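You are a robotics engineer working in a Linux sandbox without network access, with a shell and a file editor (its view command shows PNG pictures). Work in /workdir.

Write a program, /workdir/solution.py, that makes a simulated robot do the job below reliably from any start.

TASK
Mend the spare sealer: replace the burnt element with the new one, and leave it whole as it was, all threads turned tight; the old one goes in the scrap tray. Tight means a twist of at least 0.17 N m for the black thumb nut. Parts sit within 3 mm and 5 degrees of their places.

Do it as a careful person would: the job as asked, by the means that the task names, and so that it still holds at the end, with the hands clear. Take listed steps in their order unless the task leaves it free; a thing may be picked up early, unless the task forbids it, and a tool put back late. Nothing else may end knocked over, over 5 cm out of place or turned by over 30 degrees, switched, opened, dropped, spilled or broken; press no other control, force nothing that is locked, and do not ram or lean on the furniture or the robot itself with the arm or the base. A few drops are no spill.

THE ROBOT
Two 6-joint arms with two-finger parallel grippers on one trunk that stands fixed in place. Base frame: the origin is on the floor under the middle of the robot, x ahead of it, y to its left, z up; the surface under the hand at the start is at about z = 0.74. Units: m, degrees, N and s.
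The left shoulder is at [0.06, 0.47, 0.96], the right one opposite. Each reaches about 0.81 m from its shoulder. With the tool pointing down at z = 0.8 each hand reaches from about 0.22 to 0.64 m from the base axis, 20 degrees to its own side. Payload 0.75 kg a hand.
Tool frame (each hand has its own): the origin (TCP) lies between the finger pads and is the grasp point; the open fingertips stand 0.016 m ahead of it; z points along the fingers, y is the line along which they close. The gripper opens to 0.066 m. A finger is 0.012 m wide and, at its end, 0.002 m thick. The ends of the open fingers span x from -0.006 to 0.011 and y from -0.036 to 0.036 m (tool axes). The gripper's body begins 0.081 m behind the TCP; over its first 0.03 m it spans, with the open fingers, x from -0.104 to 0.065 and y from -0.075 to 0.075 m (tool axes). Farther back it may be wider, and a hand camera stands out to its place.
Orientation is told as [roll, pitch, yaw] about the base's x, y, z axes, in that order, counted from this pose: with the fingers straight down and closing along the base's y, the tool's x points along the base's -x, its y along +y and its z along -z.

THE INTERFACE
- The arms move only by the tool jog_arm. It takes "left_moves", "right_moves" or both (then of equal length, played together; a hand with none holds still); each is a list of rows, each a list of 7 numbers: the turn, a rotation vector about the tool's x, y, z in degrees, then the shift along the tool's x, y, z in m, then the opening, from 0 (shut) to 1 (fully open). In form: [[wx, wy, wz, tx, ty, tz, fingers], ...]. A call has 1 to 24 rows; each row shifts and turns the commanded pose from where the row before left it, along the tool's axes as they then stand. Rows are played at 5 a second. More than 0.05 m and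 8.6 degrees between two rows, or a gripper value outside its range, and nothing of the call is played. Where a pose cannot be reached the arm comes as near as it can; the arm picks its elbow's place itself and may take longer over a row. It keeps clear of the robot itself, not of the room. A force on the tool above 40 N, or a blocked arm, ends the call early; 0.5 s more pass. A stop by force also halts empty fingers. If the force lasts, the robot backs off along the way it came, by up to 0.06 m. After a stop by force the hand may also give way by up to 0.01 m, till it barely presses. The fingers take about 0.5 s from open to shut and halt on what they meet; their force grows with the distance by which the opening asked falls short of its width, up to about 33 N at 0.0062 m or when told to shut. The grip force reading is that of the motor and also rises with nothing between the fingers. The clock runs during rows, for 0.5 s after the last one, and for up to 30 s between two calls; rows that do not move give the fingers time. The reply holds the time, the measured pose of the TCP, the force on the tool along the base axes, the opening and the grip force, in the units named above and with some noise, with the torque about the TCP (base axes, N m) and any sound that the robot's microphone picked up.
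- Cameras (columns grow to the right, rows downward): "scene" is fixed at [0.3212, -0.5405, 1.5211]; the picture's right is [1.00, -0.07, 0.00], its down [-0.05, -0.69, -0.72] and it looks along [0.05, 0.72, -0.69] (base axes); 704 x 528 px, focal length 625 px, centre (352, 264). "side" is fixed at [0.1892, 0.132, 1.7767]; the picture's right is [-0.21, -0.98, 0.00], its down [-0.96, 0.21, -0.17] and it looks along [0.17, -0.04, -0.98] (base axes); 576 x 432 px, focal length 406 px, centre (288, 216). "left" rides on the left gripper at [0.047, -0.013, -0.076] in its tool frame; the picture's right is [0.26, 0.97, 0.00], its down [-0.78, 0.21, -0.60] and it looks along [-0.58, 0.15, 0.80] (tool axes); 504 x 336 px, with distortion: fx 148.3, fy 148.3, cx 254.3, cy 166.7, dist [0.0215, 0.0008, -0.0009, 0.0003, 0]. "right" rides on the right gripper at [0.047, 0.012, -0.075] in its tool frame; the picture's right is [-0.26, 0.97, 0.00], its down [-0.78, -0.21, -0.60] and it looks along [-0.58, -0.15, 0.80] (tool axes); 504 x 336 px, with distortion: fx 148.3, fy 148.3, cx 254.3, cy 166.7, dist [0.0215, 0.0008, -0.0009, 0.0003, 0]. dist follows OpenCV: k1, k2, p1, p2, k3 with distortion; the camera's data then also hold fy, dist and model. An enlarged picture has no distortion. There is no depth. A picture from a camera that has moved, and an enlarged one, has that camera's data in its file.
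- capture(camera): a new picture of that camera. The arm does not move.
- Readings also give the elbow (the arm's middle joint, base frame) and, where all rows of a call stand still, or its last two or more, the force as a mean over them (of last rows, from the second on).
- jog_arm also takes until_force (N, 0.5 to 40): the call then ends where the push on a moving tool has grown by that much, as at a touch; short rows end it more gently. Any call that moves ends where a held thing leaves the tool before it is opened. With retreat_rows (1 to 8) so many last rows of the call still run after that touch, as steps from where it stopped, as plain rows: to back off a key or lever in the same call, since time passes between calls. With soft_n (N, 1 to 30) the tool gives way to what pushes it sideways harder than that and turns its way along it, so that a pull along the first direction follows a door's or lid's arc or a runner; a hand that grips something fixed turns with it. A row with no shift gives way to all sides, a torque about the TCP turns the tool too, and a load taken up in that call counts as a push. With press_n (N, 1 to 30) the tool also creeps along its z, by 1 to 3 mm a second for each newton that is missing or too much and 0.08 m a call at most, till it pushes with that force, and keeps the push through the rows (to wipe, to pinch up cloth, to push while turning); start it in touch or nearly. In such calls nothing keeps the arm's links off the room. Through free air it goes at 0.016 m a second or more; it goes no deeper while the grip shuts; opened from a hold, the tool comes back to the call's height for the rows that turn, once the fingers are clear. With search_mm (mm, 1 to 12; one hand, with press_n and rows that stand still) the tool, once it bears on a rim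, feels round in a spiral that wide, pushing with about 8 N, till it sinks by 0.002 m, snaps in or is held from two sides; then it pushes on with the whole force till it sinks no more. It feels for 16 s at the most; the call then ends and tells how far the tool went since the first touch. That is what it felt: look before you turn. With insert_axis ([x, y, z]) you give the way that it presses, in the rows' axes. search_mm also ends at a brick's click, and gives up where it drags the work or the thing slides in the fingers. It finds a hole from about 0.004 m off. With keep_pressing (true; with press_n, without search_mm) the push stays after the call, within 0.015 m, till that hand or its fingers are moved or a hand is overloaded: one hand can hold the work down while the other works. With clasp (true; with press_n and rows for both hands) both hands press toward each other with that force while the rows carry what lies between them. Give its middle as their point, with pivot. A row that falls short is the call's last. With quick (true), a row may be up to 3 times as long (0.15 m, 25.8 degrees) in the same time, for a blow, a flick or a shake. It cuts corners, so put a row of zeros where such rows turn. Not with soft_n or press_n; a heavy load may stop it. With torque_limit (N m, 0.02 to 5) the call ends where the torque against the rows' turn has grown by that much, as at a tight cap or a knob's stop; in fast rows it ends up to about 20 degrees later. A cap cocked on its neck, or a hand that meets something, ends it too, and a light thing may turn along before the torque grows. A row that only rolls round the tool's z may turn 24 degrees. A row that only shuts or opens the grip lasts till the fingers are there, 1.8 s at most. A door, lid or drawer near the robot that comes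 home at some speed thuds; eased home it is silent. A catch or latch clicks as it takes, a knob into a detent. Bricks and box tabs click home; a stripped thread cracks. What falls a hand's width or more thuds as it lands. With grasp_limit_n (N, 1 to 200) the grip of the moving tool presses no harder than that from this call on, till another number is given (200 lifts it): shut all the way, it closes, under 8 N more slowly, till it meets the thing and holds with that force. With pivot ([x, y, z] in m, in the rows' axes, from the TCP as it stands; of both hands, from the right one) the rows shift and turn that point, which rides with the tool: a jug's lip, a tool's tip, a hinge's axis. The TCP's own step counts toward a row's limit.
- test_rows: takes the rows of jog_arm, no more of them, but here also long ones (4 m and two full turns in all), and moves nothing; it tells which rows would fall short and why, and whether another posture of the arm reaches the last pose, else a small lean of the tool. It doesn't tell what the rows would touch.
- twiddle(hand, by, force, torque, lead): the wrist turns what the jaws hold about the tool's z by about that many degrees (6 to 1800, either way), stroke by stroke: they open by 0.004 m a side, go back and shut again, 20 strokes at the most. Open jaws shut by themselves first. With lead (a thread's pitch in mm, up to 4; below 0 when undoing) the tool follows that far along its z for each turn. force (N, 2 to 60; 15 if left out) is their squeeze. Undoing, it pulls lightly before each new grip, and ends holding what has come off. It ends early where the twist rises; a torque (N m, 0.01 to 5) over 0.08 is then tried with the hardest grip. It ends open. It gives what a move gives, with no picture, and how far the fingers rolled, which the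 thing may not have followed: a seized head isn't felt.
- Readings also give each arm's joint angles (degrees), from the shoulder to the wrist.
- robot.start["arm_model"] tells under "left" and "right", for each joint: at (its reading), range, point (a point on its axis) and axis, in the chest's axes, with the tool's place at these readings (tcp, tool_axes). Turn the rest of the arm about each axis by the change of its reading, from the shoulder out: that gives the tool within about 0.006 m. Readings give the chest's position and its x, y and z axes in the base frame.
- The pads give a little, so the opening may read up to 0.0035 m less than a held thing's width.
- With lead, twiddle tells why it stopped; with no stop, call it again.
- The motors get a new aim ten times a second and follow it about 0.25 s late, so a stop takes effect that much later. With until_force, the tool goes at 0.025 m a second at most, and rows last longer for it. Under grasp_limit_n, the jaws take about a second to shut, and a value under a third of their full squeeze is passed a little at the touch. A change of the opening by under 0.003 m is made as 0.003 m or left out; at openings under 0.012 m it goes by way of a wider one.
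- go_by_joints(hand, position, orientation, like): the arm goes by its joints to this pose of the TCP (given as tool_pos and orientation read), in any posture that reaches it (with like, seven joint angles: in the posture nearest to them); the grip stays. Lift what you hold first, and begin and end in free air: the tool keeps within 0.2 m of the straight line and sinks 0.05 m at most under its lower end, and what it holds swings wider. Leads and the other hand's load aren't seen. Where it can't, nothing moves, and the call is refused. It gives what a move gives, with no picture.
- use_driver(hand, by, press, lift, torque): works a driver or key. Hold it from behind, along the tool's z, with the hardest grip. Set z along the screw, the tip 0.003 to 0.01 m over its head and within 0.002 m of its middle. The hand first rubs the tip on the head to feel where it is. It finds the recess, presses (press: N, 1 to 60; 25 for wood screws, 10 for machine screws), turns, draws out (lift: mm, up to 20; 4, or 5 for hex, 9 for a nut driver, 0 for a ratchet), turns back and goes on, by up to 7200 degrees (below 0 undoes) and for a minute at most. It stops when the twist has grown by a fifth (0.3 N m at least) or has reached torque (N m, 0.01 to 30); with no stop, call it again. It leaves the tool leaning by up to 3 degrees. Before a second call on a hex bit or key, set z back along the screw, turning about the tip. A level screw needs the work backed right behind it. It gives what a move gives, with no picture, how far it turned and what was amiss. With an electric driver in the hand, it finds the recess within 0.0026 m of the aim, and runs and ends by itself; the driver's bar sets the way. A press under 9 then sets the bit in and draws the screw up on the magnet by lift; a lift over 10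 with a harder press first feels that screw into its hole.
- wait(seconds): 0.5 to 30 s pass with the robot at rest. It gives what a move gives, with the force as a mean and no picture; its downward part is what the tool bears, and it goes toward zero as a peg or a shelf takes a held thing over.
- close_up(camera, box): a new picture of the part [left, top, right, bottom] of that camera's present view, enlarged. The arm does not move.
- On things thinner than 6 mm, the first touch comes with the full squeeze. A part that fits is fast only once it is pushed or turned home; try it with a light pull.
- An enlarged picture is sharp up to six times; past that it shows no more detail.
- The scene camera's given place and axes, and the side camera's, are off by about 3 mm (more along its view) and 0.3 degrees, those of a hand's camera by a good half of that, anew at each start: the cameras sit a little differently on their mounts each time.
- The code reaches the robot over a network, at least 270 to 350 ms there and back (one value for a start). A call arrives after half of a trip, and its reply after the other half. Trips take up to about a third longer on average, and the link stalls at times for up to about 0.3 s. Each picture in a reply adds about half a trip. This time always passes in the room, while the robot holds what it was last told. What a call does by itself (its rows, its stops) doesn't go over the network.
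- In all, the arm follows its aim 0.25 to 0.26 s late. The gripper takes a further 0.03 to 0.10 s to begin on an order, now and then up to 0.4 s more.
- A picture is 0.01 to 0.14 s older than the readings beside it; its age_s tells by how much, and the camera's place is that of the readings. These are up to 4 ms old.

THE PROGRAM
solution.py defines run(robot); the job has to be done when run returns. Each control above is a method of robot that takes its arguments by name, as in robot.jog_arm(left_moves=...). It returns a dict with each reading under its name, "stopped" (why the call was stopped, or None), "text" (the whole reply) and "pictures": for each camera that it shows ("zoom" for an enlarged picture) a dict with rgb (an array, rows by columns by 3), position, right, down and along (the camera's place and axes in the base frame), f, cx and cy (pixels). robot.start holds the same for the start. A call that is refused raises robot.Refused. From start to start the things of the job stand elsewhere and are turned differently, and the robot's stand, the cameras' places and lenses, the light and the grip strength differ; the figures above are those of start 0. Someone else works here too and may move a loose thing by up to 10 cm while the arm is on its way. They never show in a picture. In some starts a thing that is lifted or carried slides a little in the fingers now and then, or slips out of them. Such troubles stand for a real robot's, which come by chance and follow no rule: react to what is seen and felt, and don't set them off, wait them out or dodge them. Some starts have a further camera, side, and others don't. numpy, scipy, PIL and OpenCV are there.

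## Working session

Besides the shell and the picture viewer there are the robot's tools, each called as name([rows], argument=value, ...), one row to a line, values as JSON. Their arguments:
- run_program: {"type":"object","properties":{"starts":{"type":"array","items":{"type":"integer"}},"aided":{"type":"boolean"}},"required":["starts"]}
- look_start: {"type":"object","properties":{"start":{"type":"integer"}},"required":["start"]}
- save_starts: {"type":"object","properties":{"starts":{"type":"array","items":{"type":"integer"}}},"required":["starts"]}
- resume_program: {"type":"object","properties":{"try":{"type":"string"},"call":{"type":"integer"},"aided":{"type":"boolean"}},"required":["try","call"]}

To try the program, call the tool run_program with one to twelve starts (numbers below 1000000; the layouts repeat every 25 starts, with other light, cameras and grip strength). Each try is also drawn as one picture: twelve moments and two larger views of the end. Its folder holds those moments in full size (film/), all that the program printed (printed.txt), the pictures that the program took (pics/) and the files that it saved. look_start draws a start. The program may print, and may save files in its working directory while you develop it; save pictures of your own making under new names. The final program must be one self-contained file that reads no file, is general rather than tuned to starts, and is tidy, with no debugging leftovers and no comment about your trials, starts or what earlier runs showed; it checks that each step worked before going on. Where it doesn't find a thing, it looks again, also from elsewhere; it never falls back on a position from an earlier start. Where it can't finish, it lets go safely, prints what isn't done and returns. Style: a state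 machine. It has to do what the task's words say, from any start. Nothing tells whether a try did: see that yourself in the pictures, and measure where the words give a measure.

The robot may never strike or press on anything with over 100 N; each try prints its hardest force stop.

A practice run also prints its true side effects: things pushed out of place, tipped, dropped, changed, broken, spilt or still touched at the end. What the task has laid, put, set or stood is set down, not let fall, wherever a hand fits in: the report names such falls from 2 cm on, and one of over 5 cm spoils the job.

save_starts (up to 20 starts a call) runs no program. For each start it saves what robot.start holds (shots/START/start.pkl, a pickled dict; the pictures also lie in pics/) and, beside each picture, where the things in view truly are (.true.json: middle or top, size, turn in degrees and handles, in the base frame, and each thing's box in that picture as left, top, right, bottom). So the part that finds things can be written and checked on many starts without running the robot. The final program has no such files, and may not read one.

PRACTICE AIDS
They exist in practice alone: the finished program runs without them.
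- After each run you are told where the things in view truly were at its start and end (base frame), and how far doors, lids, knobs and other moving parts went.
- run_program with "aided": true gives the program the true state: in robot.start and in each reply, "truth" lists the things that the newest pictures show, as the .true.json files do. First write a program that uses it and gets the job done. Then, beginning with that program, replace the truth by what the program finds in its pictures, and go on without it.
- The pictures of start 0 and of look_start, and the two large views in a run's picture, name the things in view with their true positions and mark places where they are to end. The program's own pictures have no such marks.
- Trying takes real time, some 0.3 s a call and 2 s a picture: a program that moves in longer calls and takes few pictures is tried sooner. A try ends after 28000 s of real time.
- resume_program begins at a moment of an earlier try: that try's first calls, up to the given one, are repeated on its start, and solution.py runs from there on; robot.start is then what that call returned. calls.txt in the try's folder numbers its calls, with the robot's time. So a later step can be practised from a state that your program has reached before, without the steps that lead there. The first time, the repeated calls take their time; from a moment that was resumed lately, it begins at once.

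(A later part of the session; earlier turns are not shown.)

View /workdir/runs/023_start31/film.png

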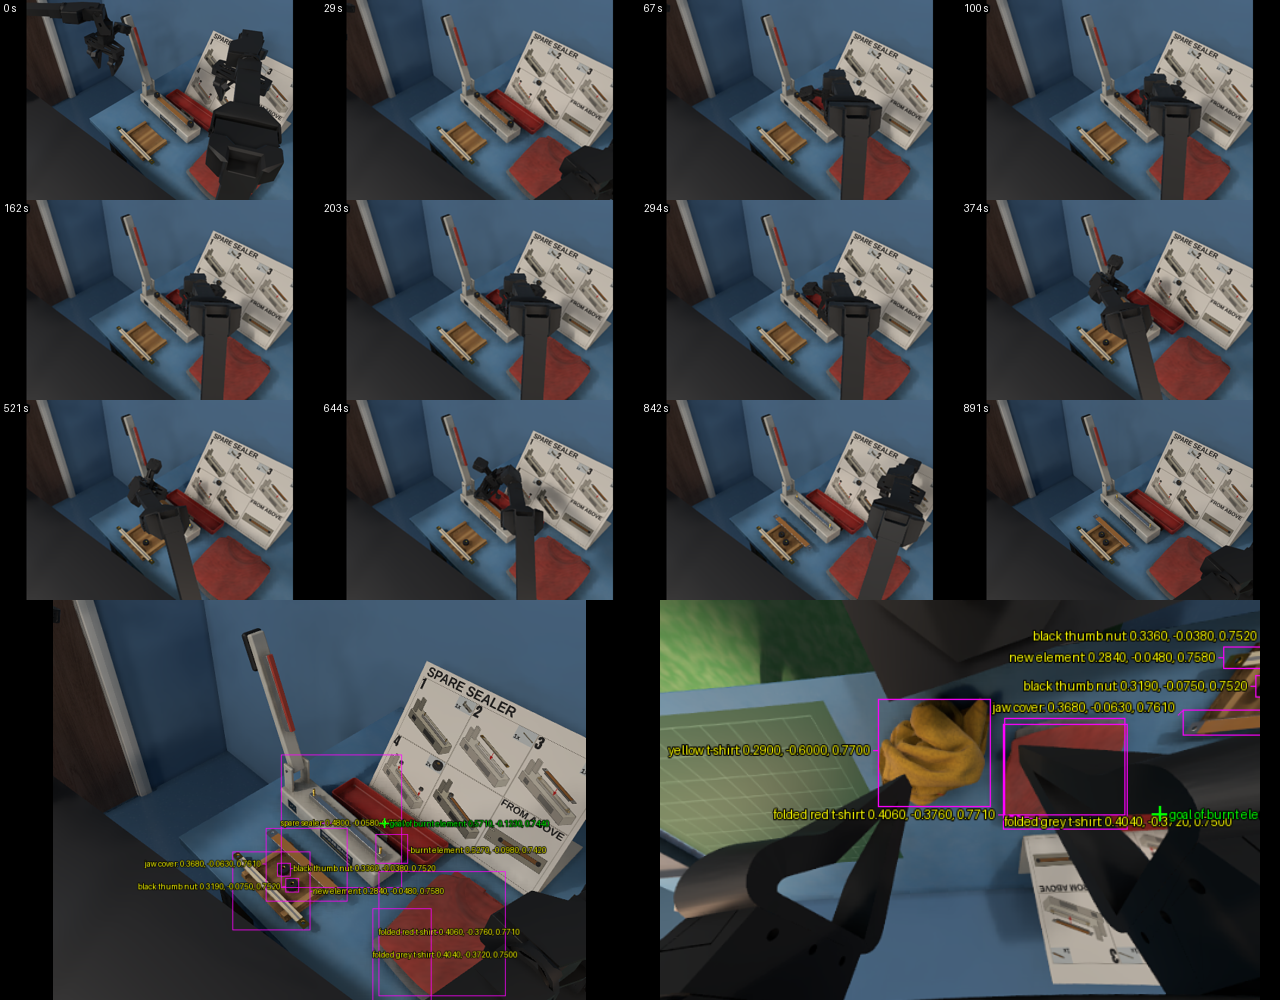

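```bash
cd /workdir && cp -r src bak/src_ctx7 && wc -l src/* && cat src/g_job.py
```

```text
  106 src/a_head.py
  202 src/b_vision.py
  137 src/c_shapes.py
  257 src/d_arm.py
  263 src/e_scene.py
  252 src/f_room.py
  346 src/g_job.py
 1563 total


# ---------------------------------------------------------------- the job

class Missing(Trouble):
    def __init__(self, thing, where="where it was"):
        super().__init__(f"the {thing.name} is not {where}")
        self.thing = thing


class Job:
    """The state machine. A state does one step and checks it, or raises Trouble; decide picks the state that follows."""

    PATIENCE = 9
    TWIST = 0.21

    def __init__(self, robot):
        self.link = Link(robot)
        self.arms = [Arm(self.link, hand) for hand in HANDS]
        self.scene = scene = Scene(self.link, self.arms)
        self.room = Room(scene)
        front, rear = scene.nuts
        self.tasks = [(front, scene.rest), (rear, scene.rest), (scene.cover, scene.rest), (scene.burnt, scene.tray),
                      (scene.new, scene.sealer), (scene.cover, scene.sealer), (rear, scene.sealer), (front, scene.sealer)]
        self.arm, self.surveyed, self.uncalibrated, self.missing, self.tight = self.arms[1], False, list(self.arms), [], []
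        self.troubles, self.fewest, self.stuck = 0, len(self.tasks), False

    def run(self):
        state = self.decide()
        while state:
            try:
                state()
                state = self.decide()
            except Trouble as why:
                print(f"{state.__name__}: {why}")
                self.troubles, self.stuck = self.troubles + 1, state == self.back_off
                if isinstance(why, Missing):
                    self.missing[:0] = [stand for stand in (self.scene.rest, self.scene.tray) if why.thing.holder is stand] + [why.thing]
                state = self.back_off if self.troubles <= self.PATIENCE else None
        self.finish()

    def decide(self):
        if not self.surveyed:
            return self.survey
        if self.uncalibrated:
            return self.calibrate
        if self.missing:
            return self.search
        while self.tasks and self.is_done(*self.tasks[0]):
            self.tasks.pop(0)
        if len(self.tasks) < self.fewest:
            self.troubles, self.fewest = 0, len(self.tasks)
        if not self.tasks:
            return None
        part, goal = self.tasks[0]
        if self.arm.load:
            return self.fit if goal is self.scene.sealer else self.set_down
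        if part.is_nut and self.scene.mounted(part):
            return self.tighten if goal is self.scene.sealer else self.undo
        return self.take

    def is_done(self, part, goal):
        return part.holder is goal and (part in self.tight or not (part.is_nut and goal is self.scene.sealer))

    # ------------------------------------------------------------ pieces of the states

    def use(self, arm):
        if arm is not self.arm:
            self.room.travel(self.arm, self.arm.home)
            self.arm = arm

    def look(self, thing):
        if not self.scene.watch(self.arm, thing):
            raise Missing(self.scene.sealer if self.scene.mounted(thing) and not self.scene.sealer.seen else thing)

    def rise(self, pace=10):
        here = self.arm.pose_at(self.arm.aim)
        if self.room.lowest(self.arm, here) < TRAVEL_HEIGHT - 3 * MM:
            self.arm.move(self.room.above(self.arm, here), pace=pace)

    def close_in(self, thing, aim, height, opening):
        """Come from above to height mm over the tool pose aim(), which follows what is seen of the thing on the way."""
        arm, room, planned = self.arm, self.room, aim()
        room.travel(arm, room.standoff(arm, room.above(arm, planned), opening, self.troubles), opening)
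        self.look(thing)
        if gap(planned, aim()) > 20 * MM:
            raise Trouble(f"the {thing.name} has moved")
        low = shift(z=height * MM) @ aim()
        room.travel(arm, room.above(arm, low))
        if self.room.lowest(arm, low) < TRAVEL_HEIGHT:
            arm.move(low)
        self.look(thing)

    def seize(self, part):
        self.arm.grip(0)
        if abs(self.arm.width + 0.7 - 2 * part.box[1, 1]) > 3:
            raise Missing(part, "between the fingers")

    def lift(self, part, held):
        """Raise the part, whose pose in the tool frame is held, and see that neither end hangs down on a stud."""
        arm = self.arm
        arm.load, part.holder, part.local = part, arm, shift(y=-held[1, 3]) @ held
        self.rise(pace=3)
        self.scene.fit_load(arm, arm.look(apply(part.pose, part.marks)))
        self.rise(pace=3)

    def release(self, holder):
        """Let go of the load, rise, and see where it has come to lie."""
        part, self.arm.load = self.arm.load, None
        part.put(levelled(part.pose, TABLE + self.scene.level(part, holder) * MM), holder)
        self.arm.grip(gape(part) - 4)
        self.rise()
        self.look(part)
        if self.scene.support(part) is not holder:
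            raise Missing(part, f"lying right on the {holder.name}")

    def prepare_turning(self, nut, way, suits=lambda arm, lean: True):
        """Choose a hand and its strokes (way 1 undoes), and bring it to the start of the first: lean, yaws."""
        options = sorted([(*each, arm) for arm in self.arms for each in self.room.strokes(arm, nut)], key=lambda each: -each[0])
        choice = next((each for each in varied(options, self.troubles) if suits(each[3], each[1])), None)
        if choice is None:
            raise Trouble(f"no hand can turn the {nut.name}")
        _, lean, yaws, arm = choice
        yaws = yaws[::way]
        self.use(arm)
        self.close_in(nut, lambda: nut_grasp(nut.pose[:3, 3], yaws[-1], lean), 18, gape(nut))
        arm.move(*[nut_grasp(nut.pose[:3, 3] + 18 * MM * EZ, yaw, lean) for yaw in yaws[::-1]], pace=20)
        self.look(nut)
        arm.settle(nut_grasp(nut.pose[:3, 3] + 15 * MM * EZ, yaws[0], lean), within=1.5)
        arm.move(nut_grasp(nut.pose[:3, 3], yaws[0], lean), pace=5)
        return lean, yaws

    def stroke(self, nut, lean, yaws, pull, **options):
        """Grip the nut and turn it, pulling up by pull mm (or pressing): whether it went all the way, and by how many mm the hand rose."""
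        arm = self.arm
        self.look(nut)
        poses = [nut_grasp(nut.pose[:3, 3] + z * MM * EZ, yaw, lean) for yaw, z in zip(yaws, np.linspace(0, pull, len(yaws)))]
        arm.settle(poses[0], within=1.2)
        self.seize(nut)
        before = arm.pose[2, 3]
        self.scene.bearings.doubt(2, 1)
        return arm.move(*poses[1:], pace=20, free=False, **options), (arm.pose[2, 3] - before) / MM

    def follows(self, height):
        """Whether what the fingers hold comes along as the hand rises by this many mm."""
        before = self.arm.pose[2, 3]
        self.arm.move(shift(z=height * MM) @ self.arm.pose_at(self.arm.aim), pace=3, free=False)
        return self.arm.pose[2, 3] - before > 0.6 * height * MM

    def swing_back(self, nut, lean, yaws):
        """Open and go back to the start of the stroke; returns the turns that it has made."""
        reached = np.argmax(np.cos(yaws - heading(self.arm.pose)))
        poses = [nut_grasp(nut.pose[:3, 3], yaw, lean) for yaw in yaws[reached::-1]]
        self.arm.move(poses[0], opening=gape(nut), hold=2, free=False)
        self.arm.move(*poses[1:] or poses, pace=20)
        return abs(yaws[reached] - yaws[0]) / (2 * np.pi)

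    # ------------------------------------------------------------ the states

    def survey(self):
        """Find the things roughly in the fixed cameras (on a second try in the hands' too), and draw the hands back."""
        scene = self.scene
        views = scene.fixed_views() + [view for arm in self.arms if self.troubles for view in arm.look()]
        for arm in self.arms:
            arm.anchor()
            _, y, z = arm.pose[:3, 3]
            arm.move(pointing_down(np.array([0.25, y, min(z + 0.02, 1.12)]), np.pi), pace=25)
        scene.sealer.put(flat(0.45, 0, -np.pi / 2))
        for thing, beside in ((scene.sealer, scene.sealer), (scene.rest, scene.sealer), (scene.tray, scene.sealer), (scene.new, scene.rest)):
            found = scene.candidates(thing, views, beside.pose, 0.12 if thing is scene.new else 0.28, 40)
            if thing is scene.sealer and not found:
                raise Trouble("no camera shows the sealer")
            thing.put(found[0] if found else beside.pose)
        scene.bearings.begin(scene.sealer.pose)
        scene.new.put(scene.new.pose, scene.rest)
        self.surveyed, self.missing = True, [scene.tray, scene.rest, scene.new]

    def calibrate(self):
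        """Find where a hand's camera sits, and by the sight of the sealer where the hand truly is."""
        arm, sealer = self.uncalibrated[0], self.scene.sealer
        self.use(arm)
        for T in self.room.vantages(arm, apply(sealer.pose, (0.02, 0, 0.05)), 0.25):
            self.room.travel(arm, T)
            if arm.fit_mount() and self.scene.search(arm, sealer, sealer.pose):
                self.uncalibrated.pop(0)
                return
        raise Trouble(f"the {arm.hand} hand's camera shows no sealer")

    def search(self):
        """Look for a missing thing from above its last place, then where the fixed cameras suggest."""
        thing, scene, arm = self.missing[0], self.scene, self.arm
        last = thing.pose
        thing.put(last)
        if thing is scene.sealer:
            scene.bearings.doubt(15, 4)

        def places():
            yield last
            self.room.travel(arm, arm.home)
            yield from scene.candidates(thing, scene.fixed_views(), last, 0.25, 90)[:3]
            yield from [shift(x, y) @ last for x, y in ((0, 0.1), (0, -0.1), (0.1, 0), (-0.08, 0))]

        for T in places():
            for vantage in varied(list(self.room.vantages(arm, T[:3, 3], 0.22)), self.troubles)[:1]:
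                self.room.travel(arm, vantage, OPENING)
            if scene.search(arm, thing, T):
                self.missing.pop(0)
                return
        raise Trouble(f"the {thing.name} is not to be found")

    def undo(self):
        nut, goal = self.tasks[0]
        lean, yaws = self.prepare_turning(
            nut, 1, lambda arm, lean: self.room.spot(arm, nut, nut_grasp(np.zeros(3), 0, lean), goal, nut.pose) is not None)
        turns = 0
        while turns < 10:
            nearly_off = turns > 4.2 or nut.local[2, 3] > (NUT_SEAT + 3) * MM
            _, rose = self.stroke(nut, lean, yaws, 5 * nearly_off)
            if nearly_off and rose > 2.5 and self.follows(5):
                self.lift(nut, inv(nut_grasp(np.zeros(3), 0, lean)))
                return
            turns += self.swing_back(nut, lean, yaws)
        raise Trouble(f"the {nut.name} does not come off")

    def take(self):
        part, goal = self.tasks[0]
        way = pick(self.room.ways(self.arms, part, goal, self.troubles))
        if way is None:
            raise Trouble(f"no hand can bring the {part.name} to the {goal.name}")
        _, arm, hold, T = way
        part.put(T, part.holder)
        self.use(arm)
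        self.close_in(part, lambda: part.pose @ hold, 18, gape(part))
        arm.settle(shift(z=14 * MM) @ part.pose @ hold, within=1.5)
        arm.move(part.pose @ hold, pace=4)
        arm.settle(part.pose @ hold, tries=2)
        self.seize(part)
        held = inv(arm.pose) @ part.pose
        if not self.follows(10):
            raise Missing(part, "free to be lifted")
        self.lift(part, held)

    def destination(self):
        """A function that gives the tool pose at which the load lies on a free spot of the task's goal."""
        part, goal = self.tasks[0]
        spot = self.room.spot(self.arm, part, inv(part.local), goal, part.pose)
        if spot is None:
            raise Trouble(f"the {self.arm.hand} hand cannot bring the {part.name} to the {goal.name}")
        return lambda z=0: shift(z=z * MM) @ goal.pose @ spot[1] @ inv(part.local)

    def set_down(self):
        (part, goal), arm = self.tasks[0], self.arm
        aim = self.destination()
        self.close_in(goal, aim, 30, arm.width)
        arm.settle(aim(22), within=2)
        arm.move(aim(-1), pace=4, free=False)
        self.release(goal)

    def fit(self):
        """Lower the load onto its studs."""
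        part, arm, scene = self.arm.load, self.arm, self.scene
        aim = self.destination()
        hover = STUD_TOP + 5 - part.seat[2, 3] / MM - (7.5 if part is scene.cover else 0)
        depth = THREAD * part.is_nut
        self.close_in(scene.sealer, aim, hover + 3, arm.width)
        for _ in range(5):
            arm.settle(aim(hover), apply(part.local, part.marks), within=0.6)
            self.look(scene.sealer)
            say('hover', scene.misfit(part))
            if part.seen and scene.misfit(part)[0] < 1.0:
                break
        if not part.seen or scene.misfit(part)[0] > 2.5:
            raise Trouble(f"the {part.name} could not be lined up with its studs")
        low = aim(depth - 2)
        for radius in np.array([0, 1.2, 2.4]) * MM:
            circle = [shift(radius * np.cos(a), radius * np.sin(a)) @ low for a in np.arange(8 * (radius > 0)) * np.pi / 4]
            arm.move(*circle, low, pace=2, free=False)
            self.look(scene.sealer)
            aside, high = scene.misfit(part)
            say('fit', aside, high)
            if aside > 6 or not depth + 2.5 < high < depth + 10:
                break
        if aside > 6 or high > (depth + 3 if part.is_nut else 10):
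            raise Trouble(f"the {part.name} did not go onto its studs")
        self.release(scene.sealer)
        say('fitted', scene.misfit(part))

    def tighten(self):
        """Run the nut down until two strokes in a row are stopped by its twist."""
        nut = self.tasks[0][0]
        lean, yaws = self.prepare_turning(nut, -1)
        turns = stalls = 0
        while stalls < 2:
            if turns > 7.5:
                raise Trouble(f"the {nut.name} does not come tight")
            free, rose = self.stroke(nut, lean, yaws, -3, torque_limit=self.TWIST)
            say('tighten', f'{turns:.2f} {free} z {nut.local[2, 3] / MM:.2f} rose {rose:.1f} roll {self.arm.reading("wrist_torque") @ self.arm.pose[:3, 2]:.3f}', self.arm.reading('wrist_torque'), self.arm.width)
            stalls = 0 if free else stalls + 1
            turns += self.swing_back(nut, lean, yaws)
        self.rise()
        self.look(nut)
        if self.scene.misfit(nut)[1] > 3.5 and turns < 5:
            self.tasks.insert(0, (nut, self.scene.rest))
            raise Trouble(f"the {nut.name} binds above its seat")
        self.tight.append(nut)

    def back_off(self):
        """After trouble: note what has slipped out, let go of what is stuck or not being carried, and rise.

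        A load that keeps giving trouble is put back, to be taken anew.
        """
        arm, part = self.arm, self.arm.load
        detour = part, self.scene.sealer if part is self.scene.burnt else self.scene.rest
        if part and (self.stuck or arm.width < 2 * part.box[1, 1] - 5):
            part.put(levelled(part.pose, self.scene.floor(part.pose[:3, 3])))
            arm.load = None
            self.missing.insert(0, part)
        elif part and self.troubles % 3 == 0 and self.tasks[0] != detour:
            self.tasks.insert(0, detour)
        if not arm.load:
            arm.grip(max(arm.opening, min(OPENING, arm.width + 10)))
        if self.surveyed:
            self.rise(pace=5)

    def finish(self):
        """Put down what is still held, take the hand away and tell how things stand."""
        arm, undone = self.arm, [task for task in self.tasks]
        try:
            if arm.load:
                drop = self.room.lowest(arm, arm.pose) - self.scene.floor(arm.load.pose[:3, 3]) - 12 * MM
                arm.move(shift(z=-max(drop, 0)) @ arm.pose, pace=4, free=False)
                arm.load = None
            arm.grip(min(OPENING, arm.width + 10))
            if self.surveyed:
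                self.rise()
                self.room.travel(arm, arm.home)
        except Trouble as why:
            print(f"finish: {why}")
        for part, goal in undone:
            print(f"Not done: {part.name} to the {goal.name}")
        if not undone:
            print("Done: the new element is in, the cover is on, both nuts are tight and the old element is in the tray.")


def run(robot):
    Job(robot).run()
```

```bash
cd /workdir && cat src/a_head.py src/c_shapes.py src/e_scene.py
```

```text
"""Mend the spare sealer: nuts off, cover off, change the element, cover on, nuts tight."""
import copy

import cv2
import numpy as np
from scipy.spatial.transform import Rotation

MM, DEG = 0.001, np.pi / 180
EX, EY, EZ = np.eye(3)
TABLE = 0.74
HANDS = ("left", "right")


class Trouble(Exception):
    """A step did not work; the state machine decides what to do about it."""


# ---------------------------------------------------------------- rigid motions

def unit(v):
    v = np.asarray(v, float)
    return v / (np.linalg.norm(v, axis=-1, keepdims=True) + 1e-12)


def turn(w):
    return cv2.Rodrigues(np.asarray(w, float))[0]


def frame(R=np.eye(3), p=(0, 0, 0)):
    T = np.eye(4)
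    T[:3, :3], T[:3, 3] = R, p
    return T


def shift(x=0.0, y=0.0, z=0.0):
    return frame(p=(x, y, z))


def spin(w, about=(0, 0, 0)):
    R = turn(w)
    return frame(R, about - R @ about)


def twist(x):
    return frame(turn(x[3:]), x[:3])


def untwist(T):
    return np.r_[T[:3, 3], Rotation.from_matrix(T[:3, :3]).as_rotvec()]


def flat(x, y, yaw, z=TABLE):
    return frame(turn(EZ * yaw), (x, y, z))


def inv(T):
    return frame(T[:3, :3].T, -T[:3, :3].T @ T[:3, 3])


def apply(T, P):
    return np.asarray(P) @ T[:3, :3].T + T[:3, 3]


def heading(T):
    return np.arctan2(T[1, 0], T[0, 0])


def levelled(T, z):
    return flat(*T[:2, 3], heading(T), z)


def unrolled(T):
    """The same pose with its y axis level."""
    y = unit(np.cross(EZ, T[:3, 0]))
    return frame(np.c_[T[:3, 0], y, np.cross(T[:3, 0], y)], T[:3, 3])


def gap(A, B):
    return np.linalg.norm(A[:3, 3] - B[:3, 3])


def around(T, x, y):
    """A pose and its eight neighbours at x and y mm."""
    return [T @ shift(i * x * MM, j * y * MM) for i in (0, 1, -1) for j in (0, 1, -1)]


def between(A, B, step, angle):
    """Poses on the straight way from A to B, B included."""
    d = untwist(inv(A) @ B)
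    n = int(np.ceil(max(np.linalg.norm(d[:3]) / step, np.linalg.norm(d[3:]) / angle, 1)))
    return [A @ twist(d * (i + 1) / n) for i in range(n)]


def wire(box, pitch=8):
    """Points along the edges of a box (mm), in metres."""
    lo, hi = np.array(box, float)
    axes = [np.linspace(a, b, int((b - a) / pitch) + 2) for a, b in zip(lo, hi)]
    P = np.stack(np.meshgrid(*axes), -1).reshape(-1, 3)
    return P[((P == lo) | (P == hi)).sum(1) >= 2] * MM


def pointing_down(p, yaw, lean=0.0, grip=(0, 0, 0)):
    """Tool pose with its point grip at p, its x toward yaw and the wrist leant toward that side."""
    R = turn(EZ * yaw) @ turn(EY * lean) @ np.diag([1.0, -1, -1])
    return frame(R, p - R @ grip)


# ---------------------------------------------------------------- shapes, in mm
# The sealer's frame lies on the table midway between the studs, x toward its free end, y away from the robot.
# Every other thing has its frame in the middle of its underside, x along its length.

STUD_X, STUD_TOP, THREAD = 100, 78, 4.8
BODY = ((-175.1, -36, 4.6), (124.9, 36, 48))
CHEEKS = ((-176, -26, 48), (-142, 26, 113))
PRESS_ARM = ((-300, -18, 100), (-140, 18, 360))
LABELS = ((-35.2, 64.6, 12.8, 38.8), (-146, -115.8, 13.8, 35.7))
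NUT = ((-12, -12, 0), (12, 12, 14))
COVER = ((-109, -10, 0), (109, 10, 9))
ELEMENT = ((-109, -7, 0), (109, 7, 5))
REST = ((-70, -60, 0), (70, 60, 16))
RAILS = (((-65.3, -60, 0), (-55, 60, 16)), ((55, -60, 0), (65.3, 60, 16)))
TRAY = ((-135, -37.5, 0), (135, 37.5, 26))
NUT_SEAT, COVER_SEAT, ELEMENT_SEAT = 66.5, 57.5, 60
OPENING = 66


def body_pattern(eye):
    top = np.vstack([spots(range(-130, 121, 25), (-29, 29), 47, WHITE), spots((119,), (-24, 24), 47, WHITE, 3)])
    end = unhidden(np.vstack([spots((137,), (-24, -8, 8, 24), z, WHITE, -1.5) for z in (0, 47)]), eye, [BODY], np.inf)
    return np.vstack([unhidden(top, eye, [((-112, -10, 48), (112, 10, 67))]), end, surround(BODY, WHITE, eye, 12, 24)])


def rest_pattern(eye):
    return np.vstack([spots((-45, -15, 15, 45), (-20, 0, 20, 52), 5, WOOD), spots((-60, 60), (-55, -20, 0, 20, 55), 16, WOOD),
                      surround(REST, WOOD, eye, 9, 26)])


def tray_pattern(eye):
    return np.vstack([spots(np.linspace(-127, 127, 9), (-30, 0, 30), 26, RED), surround(TRAY, RED, eye, 9, 27)])


def strip_pattern(box, colour, plates):
    """plates: whether the metal ends show the strip's colour (1) or not (-1)."""
    def pattern(eye):
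        top = box[1][2]
        return np.vstack([spots(range(-60, 61, 20), (-4, 4), top, colour), spots((-85, 85), (-4, 4), top, colour, 2),
                          spots((-96, 96), (-4, 4), top, colour, 2 * plates), surround(box, colour, eye, 7, 24)])
    return pattern


def nut_pattern(eye):
    return np.vstack([spots((-6, 6), (-6, 6), 14, BLACK), spots((-8, 8), (0,), 14, BLACK), spots((0,), (-8, 8), 14, BLACK),
                      surround(NUT, BLACK, eye, 6, 8)])


def body_edges(eye):
    E = [outline(BODY, 5.2, eye, SAT, 5)]
    y = BODY[0][1]
    if eye[1] < (y - 10) * MM:
        for x0, x1, z0, z1 in LABELS:
            E += [line((x0, y, z0), (x1, y, z0), -EZ, LUM, 8), line((x0, y, z1), (x1, y, z1), EZ, LUM, 8),
                  line((x0, y, z0), (x0, y, z1), -EX, LUM, 5), line((x1, y, z0), (x1, y, z1), EX, LUM, 5)]
    return unhidden(np.vstack(E), eye, [((-110, -10, 48), (110, 10, 67))])


def stud_edges(eye):
    """The stud's frame lies on the table under it."""
    side = np.cross(EZ, unit(eye * (1, 1, 0)))
    E = [line(s * 2.52 * side + 68 * EZ, s * 2.52 * side + 75.5 * EZ, s * side, ANY, 6) for s in (-1, 1)]
    return np.vstack(E + [arc((0, 0, STUD_TOP), 1.6, ANY, 4, np.arctan2(-eye[1], -eye[0]), 0.9)])


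def nut_edges(eye):
    away = np.arctan2(-eye[1], -eye[0])
    half = np.pi - np.arccos(min(1.0, 11.4 * MM / np.hypot(*eye[:2])))
    return np.vstack([arc((0, 0, 14), 3.9, -GOLD, 16), arc((0, 0, 13.7), 11.6, ANY, 16, away, half, 0.5)])


def flanks(eye, half, bottom, top):
    """y and z of the two long edges that bound a bar as seen from eye."""
    return [(side * half, top if side * eye[1] < half * MM else bottom) for side in (-1, 1)]


def strip_edges(eye, lines, plate, joint, weight):
    """A strip: lines (y, z, map, weight) along its middle part, and the metal plates at its ends, whose joints have this weight."""
    half, _, top = plate
    E = [line((-85, y, z), (85, y, z), np.sign(y) * EY, rise, 34, w) for y, z, rise, w in lines]
    for e in (-1, 1):
        E += [line((e * x, -half, top), (e * x, half, top), e * EX, rise, 8, w) for x, rise, w in ((90.9, joint, weight), (109.1, ANY, 1))]
        E += [line((e * 91, y, z), (e * 109, y, z), np.sign(y) * EY, ANY, 6) for y, z in flanks(eye, *plate)]
    return np.vstack(E)


def cover_edges(eye):
    return strip_edges(eye, [(y, 9, -1.5 * GOLD, 1) for y in (-9.62, 9.62)], (9.85, 7.5, 9), -WARM, 3)


def element_edges(weight):
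    def edges(eye):
        lines = [(y, z, ANY, 1) for y, z in flanks(eye, 6.9, 0, 5)] + [(y, 5, WARM + LUM, 0.4) for y in (-2, 2)]
        return strip_edges(eye, lines, (7, 0, 5), GOLD, weight)
    return edges


def rest_edges(eye):
    boxes = (((-70, -60, 0), (70, 60, 5)),) + RAILS
    E = np.vstack([outline(box, 0.3, eye, COOL, 6) for box in boxes])
    return unhidden(E, eye, np.array(boxes) + [[0.7], [-0.7]], np.inf)


def tray_edges(eye):
    return outline(TRAY, 4, eye, COOL, 8)


def placed(model, T):
    """An edge model, put at the pose T of another frame."""
    def edges(eye):
        E = model(apply(inv(T), eye)).copy()
        E[:, :9] = (E[:, :9].reshape(-1, 3) @ T[:3, :3].T).reshape(-1, 9)
        E[:, :3] += T[:3, 3]
        return E
    return edges


def finger_edges(width):
    """The outline of the fingers' ends, in the tool frame."""
    E = []
    for s in (-1, 1):
        y = s * (width / 2 - 0.1)
        a, b, c = np.array([(8.9, y + s * 1.7, 15.5), (8.9, y, 15.5), (-1.1, y, 15.4)])
        front, rear = np.array([(0.161, s * 0.543, -1), (-0.369, s * 0.104, -1)])
        E += [line(a + front, a + 16 * front, EX, ANY, 12), line(b - EX, c + EX, EZ, ANY, 10),
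              line(c + rear, c + 16 * rear, -EX, ANY, 12)]
    return np.vstack(E)


def finger_corners(width, side):
    """Corners of one finger's hull, in the tool frame."""
    P = np.array([(8.9, 0, 15.5), (8.9, 1.8, 15.5), (-1.1, 0, 15.5), (-1.1, 1.8, 15.5), (13, 17, -12), (20, 26, -38),
                  (25, 26, -48), (23, 6, -52), (-23, 6.5, -44), (-26, 9, -52), (-26, 24, -52), (24, 26, -68),
                  (20, 9, -68), (-20, 10, -68), (-20, 24, -68)], float)
    return (P + (0, width / 2, 0)) * (MM, side * MM, MM)



# ---------------------------------------------------------------- what is where

class Bearings:
    """A Kalman filter on both arms' errors (joint offsets, and a drifting rest at the tool) and the sealer's place."""

    DRIFT = np.diag(spread(1.2, 1.2, 1.2, 0.3, 0.3, 0.3))
    LOOSE = np.array([15 * MM, 15 * MM, 4 * DEG]) ** 2

    def __init__(self, arms, sealer):
        self.arms, self.sealer, self.seen_at = arms, sealer, {}
        self.x = np.zeros(27)
        self.P = np.diag(np.r_[np.tile(np.r_[np.full(6, (2.5 * DEG) ** 2), self.DRIFT], 2), self.LOOSE])

    def doubt(self, mm, degrees):
        """The sealer may have shifted by about this much."""
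        self.P[24:, 24:] += np.diag([mm * MM, mm * MM, degrees * DEG]) ** 2

    def begin(self, T):
        self.x[24:] = T[0, 3], T[1, 3], heading(T)
        self.sealer.local = flat(*self.x[24:])

    def expect(self, arm, q, x):
        """The sealer's pose in the camera, and how it changes with the state."""
        k = 12 * self.arms.index(arm)
        def pose(x):
            return inv(arm.pose_at(q, x[k:k + 12]) @ arm.mount) @ flat(*x[24:])
        T, H = pose(x), np.zeros((6, 27))
        for i in [*range(k, k + 12), 24, 25, 26]:
            H[:, i] = untwist(inv(T) @ pose(x + 1e-4 * np.eye(27)[i])) / 1e-4
        return T, H

    def sight(self, arm, views, model, guess=None):
        """Fit the sealer in these views of a hand's camera and learn from it; False if it is not there."""
        self.doubt(0.3, 0.1)
        q, k = views[0].joints, 12 * self.arms.index(arm)
        keep = np.ones(27)
        keep[k + 6:k + 12] = 0.95 * np.exp(-np.linalg.norm(q - self.seen_at.get(arm.hand, q)) / (40 * DEG))
        x, P = self.x * keep, self.P * np.outer(keep, keep)
        P[k + 6:k + 12, k + 6:k + 12] += np.diag(self.DRIFT * (1 - keep[k + 6] ** 2))
        T, H = self.expect(arm, q, x)
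        prior = 4 * H @ P @ H.T + spread(2, 2, 1, 0.3, 0.3, 0.5)
        fit = Fit(views, T, model, prior) if guess is None else None
        if not (fit and (fit.share > 0.55 and fit.hits > 30 or fit.share > 0.75 and fit.hits > 12)):
            fit = Fit(views, T if guess is None else inv(views[0].pose) @ guess, model, prior, reach=13)
            if fit.share < (0.45 if guess is None else 0.55) or fit.hits < 30:
                return False
        best = x
        for _ in range(3):
            T, H = self.expect(arm, q, best)
            gain = P @ H.T @ np.linalg.inv(H @ P @ H.T + 2 * fit.cov + spread(0.1, 0.1, 0.1, 0.05, 0.03, 0.03))
            best = x + gain @ (untwist(inv(T) @ fit.T) + H @ (best - x))
        self.x, self.P, self.seen_at[arm.hand] = best, P - gain @ H @ P, q
        self.sealer.local = flat(*best[24:])
        for i, each in enumerate(self.arms):
            each.error = best[12 * i:12 * i + 12]
        for view in views:
            view.pose = arm.pose_at(q) @ arm.mount
        return True


class Thing:
    """How a thing looks and where it is believed to be: local is its pose on its holder (a hand, another thing or none)."""

    def __init__(self, name, box, edges, pattern, marks=(), seat=None):
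        self.name, self.box, self.edges, self.pattern, self.seat = name, np.array(box, float), edges, pattern, seat
        self.marks = np.reshape(marks, (-1, 3)) * MM
        self.wire, self.corners, self.is_nut = wire(box), wire(box, 999), box is NUT
        self.holder, self.local, self.seen = None, seat, False

    @property
    def pose(self):
        return self.local if self.holder is None else self.holder.pose @ self.local

    def put(self, T, holder=None):
        self.holder, self.local = holder, T if holder is None else inv(holder.pose) @ T

    def covers(self, P, margin=0.0):
        """Whether all these points lie over its footprint, widened by margin mm."""
        P = apply(inv(self.pose), P)[..., :2] / MM
        return bool(((P > self.box[0, :2] - margin) & (P < self.box[1, :2] + margin)).all())


def masked(views, things):
    """Copies of the views that leave these things out."""
    views = [copy.copy(view) for view in views]
    for view in views:
        view.clear = view.clear.copy()
        for thing in things:
            P = apply(inv(view.pose) @ thing.pose, thing.wire)
            if (P[:, 2] > 0.02).any():
                view.hide(P[P[:, 2] > 0.02])
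    return views


class Scene:
    """The things of the job, kept up to date from the cameras."""

    STANDING = spread(6, 6, 0.5, 0.2, 0.2, 3)
    LYING = spread(5, 5, 3, 1, 1.5, 3)
    ASTRAY = spread(10, 10, 10, 2, 5, 3)
    HELD = spread(3, 2, 3, 1.5, 3, 1.5)

    def __init__(self, link, arms):
        def strip(name, box, edges, colour, plates, seat):
            holes = [(end * STUD_X, 0, box[1][2]) for end in (-1, 1)]
            return Thing(name, box, edges, strip_pattern(box, colour, plates), holes, shift(z=seat * MM))

        self.link = link
        self.sealer = Thing("sealer", BODY, self.sealer_edges, self.sealer_pattern)
        self.rest = Thing("strip rest", REST, rest_edges, rest_pattern)
        self.tray = Thing("scrap tray", TRAY, tray_edges, tray_pattern)
        self.cover = strip("cover", COVER, cover_edges, ORANGE, -1, COVER_SEAT)
        self.burnt = strip("burnt element", ELEMENT, element_edges(1), WOOD, 1, ELEMENT_SEAT)
        self.new = strip("new element", ELEMENT, element_edges(3), WHITE, -1, ELEMENT_SEAT)
        self.nuts = [Thing(name, NUT, nut_edges, nut_pattern, (0, 0, 14), shift(x * MM, 0, NUT_SEAT * MM))
                     for name, x in (("front nut", STUD_X), ("rear nut", -STUD_X))]
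        self.parts = [self.cover, self.burnt, self.new, *self.nuts]
        for part in (self.cover, self.burnt, *self.nuts):
            part.holder = self.sealer
        self.bearings = Bearings(arms, self.sealer)

    def mounted(self, part):
        return part.holder is self.sealer

    def loose(self, but=None):
        """The parts that lie about."""
        return [part for part in self.parts if part is not but and part.holder in (None, self.rest, self.tray)]

    def misfit(self, part):
        """How far (mm) the part's holes are from their studs at the most: sideways, and above its seat."""
        holes = apply(inv(self.sealer.pose) @ part.pose, part.marks)
        d = (holes[np.argsort(holes[:, 0])] - apply(part.seat, part.marks)) / MM
        return np.hypot(d[:, 0], d[:, 1]).max(), d[:, 2].max()

    def floor(self, point):
        """The height of what lies under this point."""
        return TABLE + MM * max([0] + [z for thing, z in ((self.sealer, 48), (self.rest, 5), (self.tray, 4)) if thing.covers(point, 10)])

    def level(self, part, holder):
        """The height (mm) at which a part comes to lie when it is put on this holder."""
        if holder is self.sealer:
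            return part.seat[2, 3] / MM + THREAD * part.is_nut
        return 4 if holder is self.tray else 5 if part.is_nut else 16

    def support(self, part):
        """Tell from a part's pose what holds it."""
        aside, high = self.misfit(part)
        holders = ((self.sealer, aside < 5 and high < (THREAD + 4 if part.is_nut else 4)),
                   (self.rest, self.rest.covers(part.pose[:3, 3]) and part.pose[2, 3] < TABLE + 22 * MM),
                   (self.tray, self.tray.covers(apply(part.pose, part.corners), 2) and part.pose[2, 3] < TABLE + 15 * MM))
        return next((holder for holder, holds in holders if holds), None)

    def sealer_pattern(self, eye):
        S = [body_pattern(eye)] + [spots(nut.seat[0, 3] / MM + np.array([-7, 7]), (-4, 4), 81, BLACK) for nut in self.nuts if self.mounted(nut)]
        return np.vstack(S + [spots(range(-75, 76, 25), (-5, 5), 66.5, ORANGE)] * self.mounted(self.cover))

    def sealer_edges(self, eye, without=None):
        """The body with whatever shows on top of it at present."""
        top = [strip for strip in (self.cover, self.burnt, self.new) if self.mounted(strip)][:1]
        E = np.vstack([body_edges(eye)] + [placed(strip.edges, strip.local)(eye) for strip in top if strip is not without])
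        for nut in self.nuts:
            x = nut.seat[0, 3]
            if not self.mounted(nut):
                E = np.vstack([E, placed(stud_edges, shift(x))(eye)])
                continue
            T = shift(x, 0, nut.local[2, 3])
            E = np.vstack([unhidden(E, eye, [nut.box + T[:3, 3] / MM])] + [placed(nut_edges, T)(eye)] * (nut is not without))
        return unhidden(E, eye, [CHEEKS, PRESS_ARM])

    def fit(self, thing, views, guesses, prior, least=0.55):
        """The thing's pose near one of the guesses if these views show at least that share of its edges there, else None."""
        if thing.is_nut:
            prior = prior * np.diag([1, 1, 1, 1, 1, 1e-4])
        best, sharp = None, False
        for guess in guesses:
            fit = Fit(views, inv(views[0].pose) @ guess, thing.edges, prior)
            if best is None or fit.hits * fit.share > best.hits * best.share:
                best = fit
            sharp = (np.diag(best.cov)[:2] < 0.3 * np.diag(prior)[:2]).all() and best.hits > 12
            if sharp and best.share > 0.87:
                break
        thing.seen = sharp and best.share > least
        return views[0].pose @ best.T if thing.seen else None

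    def fit_load(self, arm, views):
        """The load may have slid or swivelled between the fingers."""
        slides = [shift(x * MM, 0, z * MM) @ spin(angle * DEG * EY, np.array([4, 0, 6]) * MM)
                  for x, angle in ((0, 0), (0, 4), (0, -4), (7, 0), (-7, 0), (0, 10), (0, -10), (16, 0), (-16, 0)) for z in (0, 5)]
        T = self.fit(arm.load, views, [arm.pose @ slide @ arm.load.local for slide in slides], self.HELD)
        if T is not None:
            arm.load.put(T, arm)

    def fit_part(self, part, views, least):
        guesses = around(part.pose, 5, 5) if part.is_nut else around(part.pose, 9, 5) + around(part.pose, 18, 5)[3:]
        if part.holder in (self.rest, self.tray):
            guesses.insert(0, levelled(part.pose, TABLE + self.level(part, part.holder) * MM))
        T = self.fit(part, views, guesses, self.LYING, least)
        if T is not None:
            part.put(flat(*T[:2, 3], heading(part.pose), T[2, 3]) if part.is_nut else unrolled(T), part.holder)

    def fit_stand(self, stand, views, guesses):
        """Follow the rest or the tray by whatever shows of its outline."""
        views, stand.seen = masked(views, self.loose() + [self.sealer]), False
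        for guess in guesses:
            fit = Fit(views, inv(views[0].pose) @ guess, stand.edges, self.STANDING / 4, reach=5)
            stand.seen |= fit.share > (0.5 if guess is guesses[0] else 0.75)
            if fit.share > 0.75 and fit.hits > 20:
                stand.put(levelled(views[0].pose @ fit.T, TABLE))
                break

    def watch(self, arm, thing, least=0.55):
        """Look from where the hand is, and learn the places of its load, the standing things and the thing; False if that is not there."""
        views = arm.look([P for each in (thing, arm.load) if each for P in apply(each.pose, each.marks)])
        if arm.load:
            self.fit_load(arm, views)
            views = masked(views, [arm.load])
        self.sealer.seen = self.bearings.sight(arm, views, lambda eye: self.sealer_edges(eye, thing))
        for stand in (self.rest, self.tray):
            self.fit_stand(stand, views[:1], around(stand.pose, 8, 8) if stand is thing else [stand.pose])
        if self.mounted(thing) and not self.sealer.seen:
            return False
        if thing in self.parts:
            self.fit_part(thing, views, 0.4 if thing.is_nut and self.mounted(thing) else least)
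        return thing.seen

    def fixed_views(self):
        return [self.link.picture(camera, (0, 0) + size) for camera, size in self.link.fixed.items()]

    def candidates(self, thing, views, near, span, turns):
        """Poses within span (m) and turns (degrees) of near that have the thing's colours, the best first."""
        if thing in self.parts:
            views = masked(views, self.loose(thing) + [nut for nut in self.nuts if nut is not thing])
        yaws = heading(near) + (np.zeros(1) if thing.is_nut else np.arange(-turns, turns + 1, 2) * DEG)
        heights, step = ((2, 16, 32, 50), 3) if thing in self.parts else ((0,), 4)
        found = [each for view in views for z in heights
                 for each in locate(view, thing.pattern, near[:2, 3], span, yaws, TABLE + z * MM, step * MM)]
        return [T for score, T in sorted(found, key=lambda each: -each[0]) if score > 0.25]

    def search(self, arm, thing, near):
        """Seek a thing in the hand camera's whole view; True if it was found."""
        views = masked(arm.look(), [arm.load] if arm.load else [])
        if thing is not self.sealer:
            self.bearings.sight(arm, views, self.sealer.edges)
        guesses = self.candidates(thing, views, near, 0.13, 30)
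        if thing is self.sealer:
            return any(self.bearings.sight(arm, views, thing.edges, T) for T in guesses)
        if thing not in self.parts:
            guesses = around(guesses[0] if guesses else near, 6, 6)
            T = self.fit(thing, masked(views, self.loose() + [self.sealer]), guesses, self.STANDING, 0.68)
            thing.put(thing.pose if T is None else levelled(T, TABLE))
            return thing.seen
        seat, before = self.sealer.pose @ shift(z=thing.is_nut * THREAD * MM) @ thing.seat, thing.pose
        guesses = ([seat] if gap(seat, before) < 60 * MM else []) + guesses[:8]
        best = self.fit(thing, views, guesses, self.ASTRAY)
        for T in ([] if best is None else [best]) + guesses[:3]:
            thing.put(T)
            if self.watch(arm, thing, 0.68):
                thing.put(thing.pose, self.support(thing))
                return True
        thing.put(before)
        return False
```

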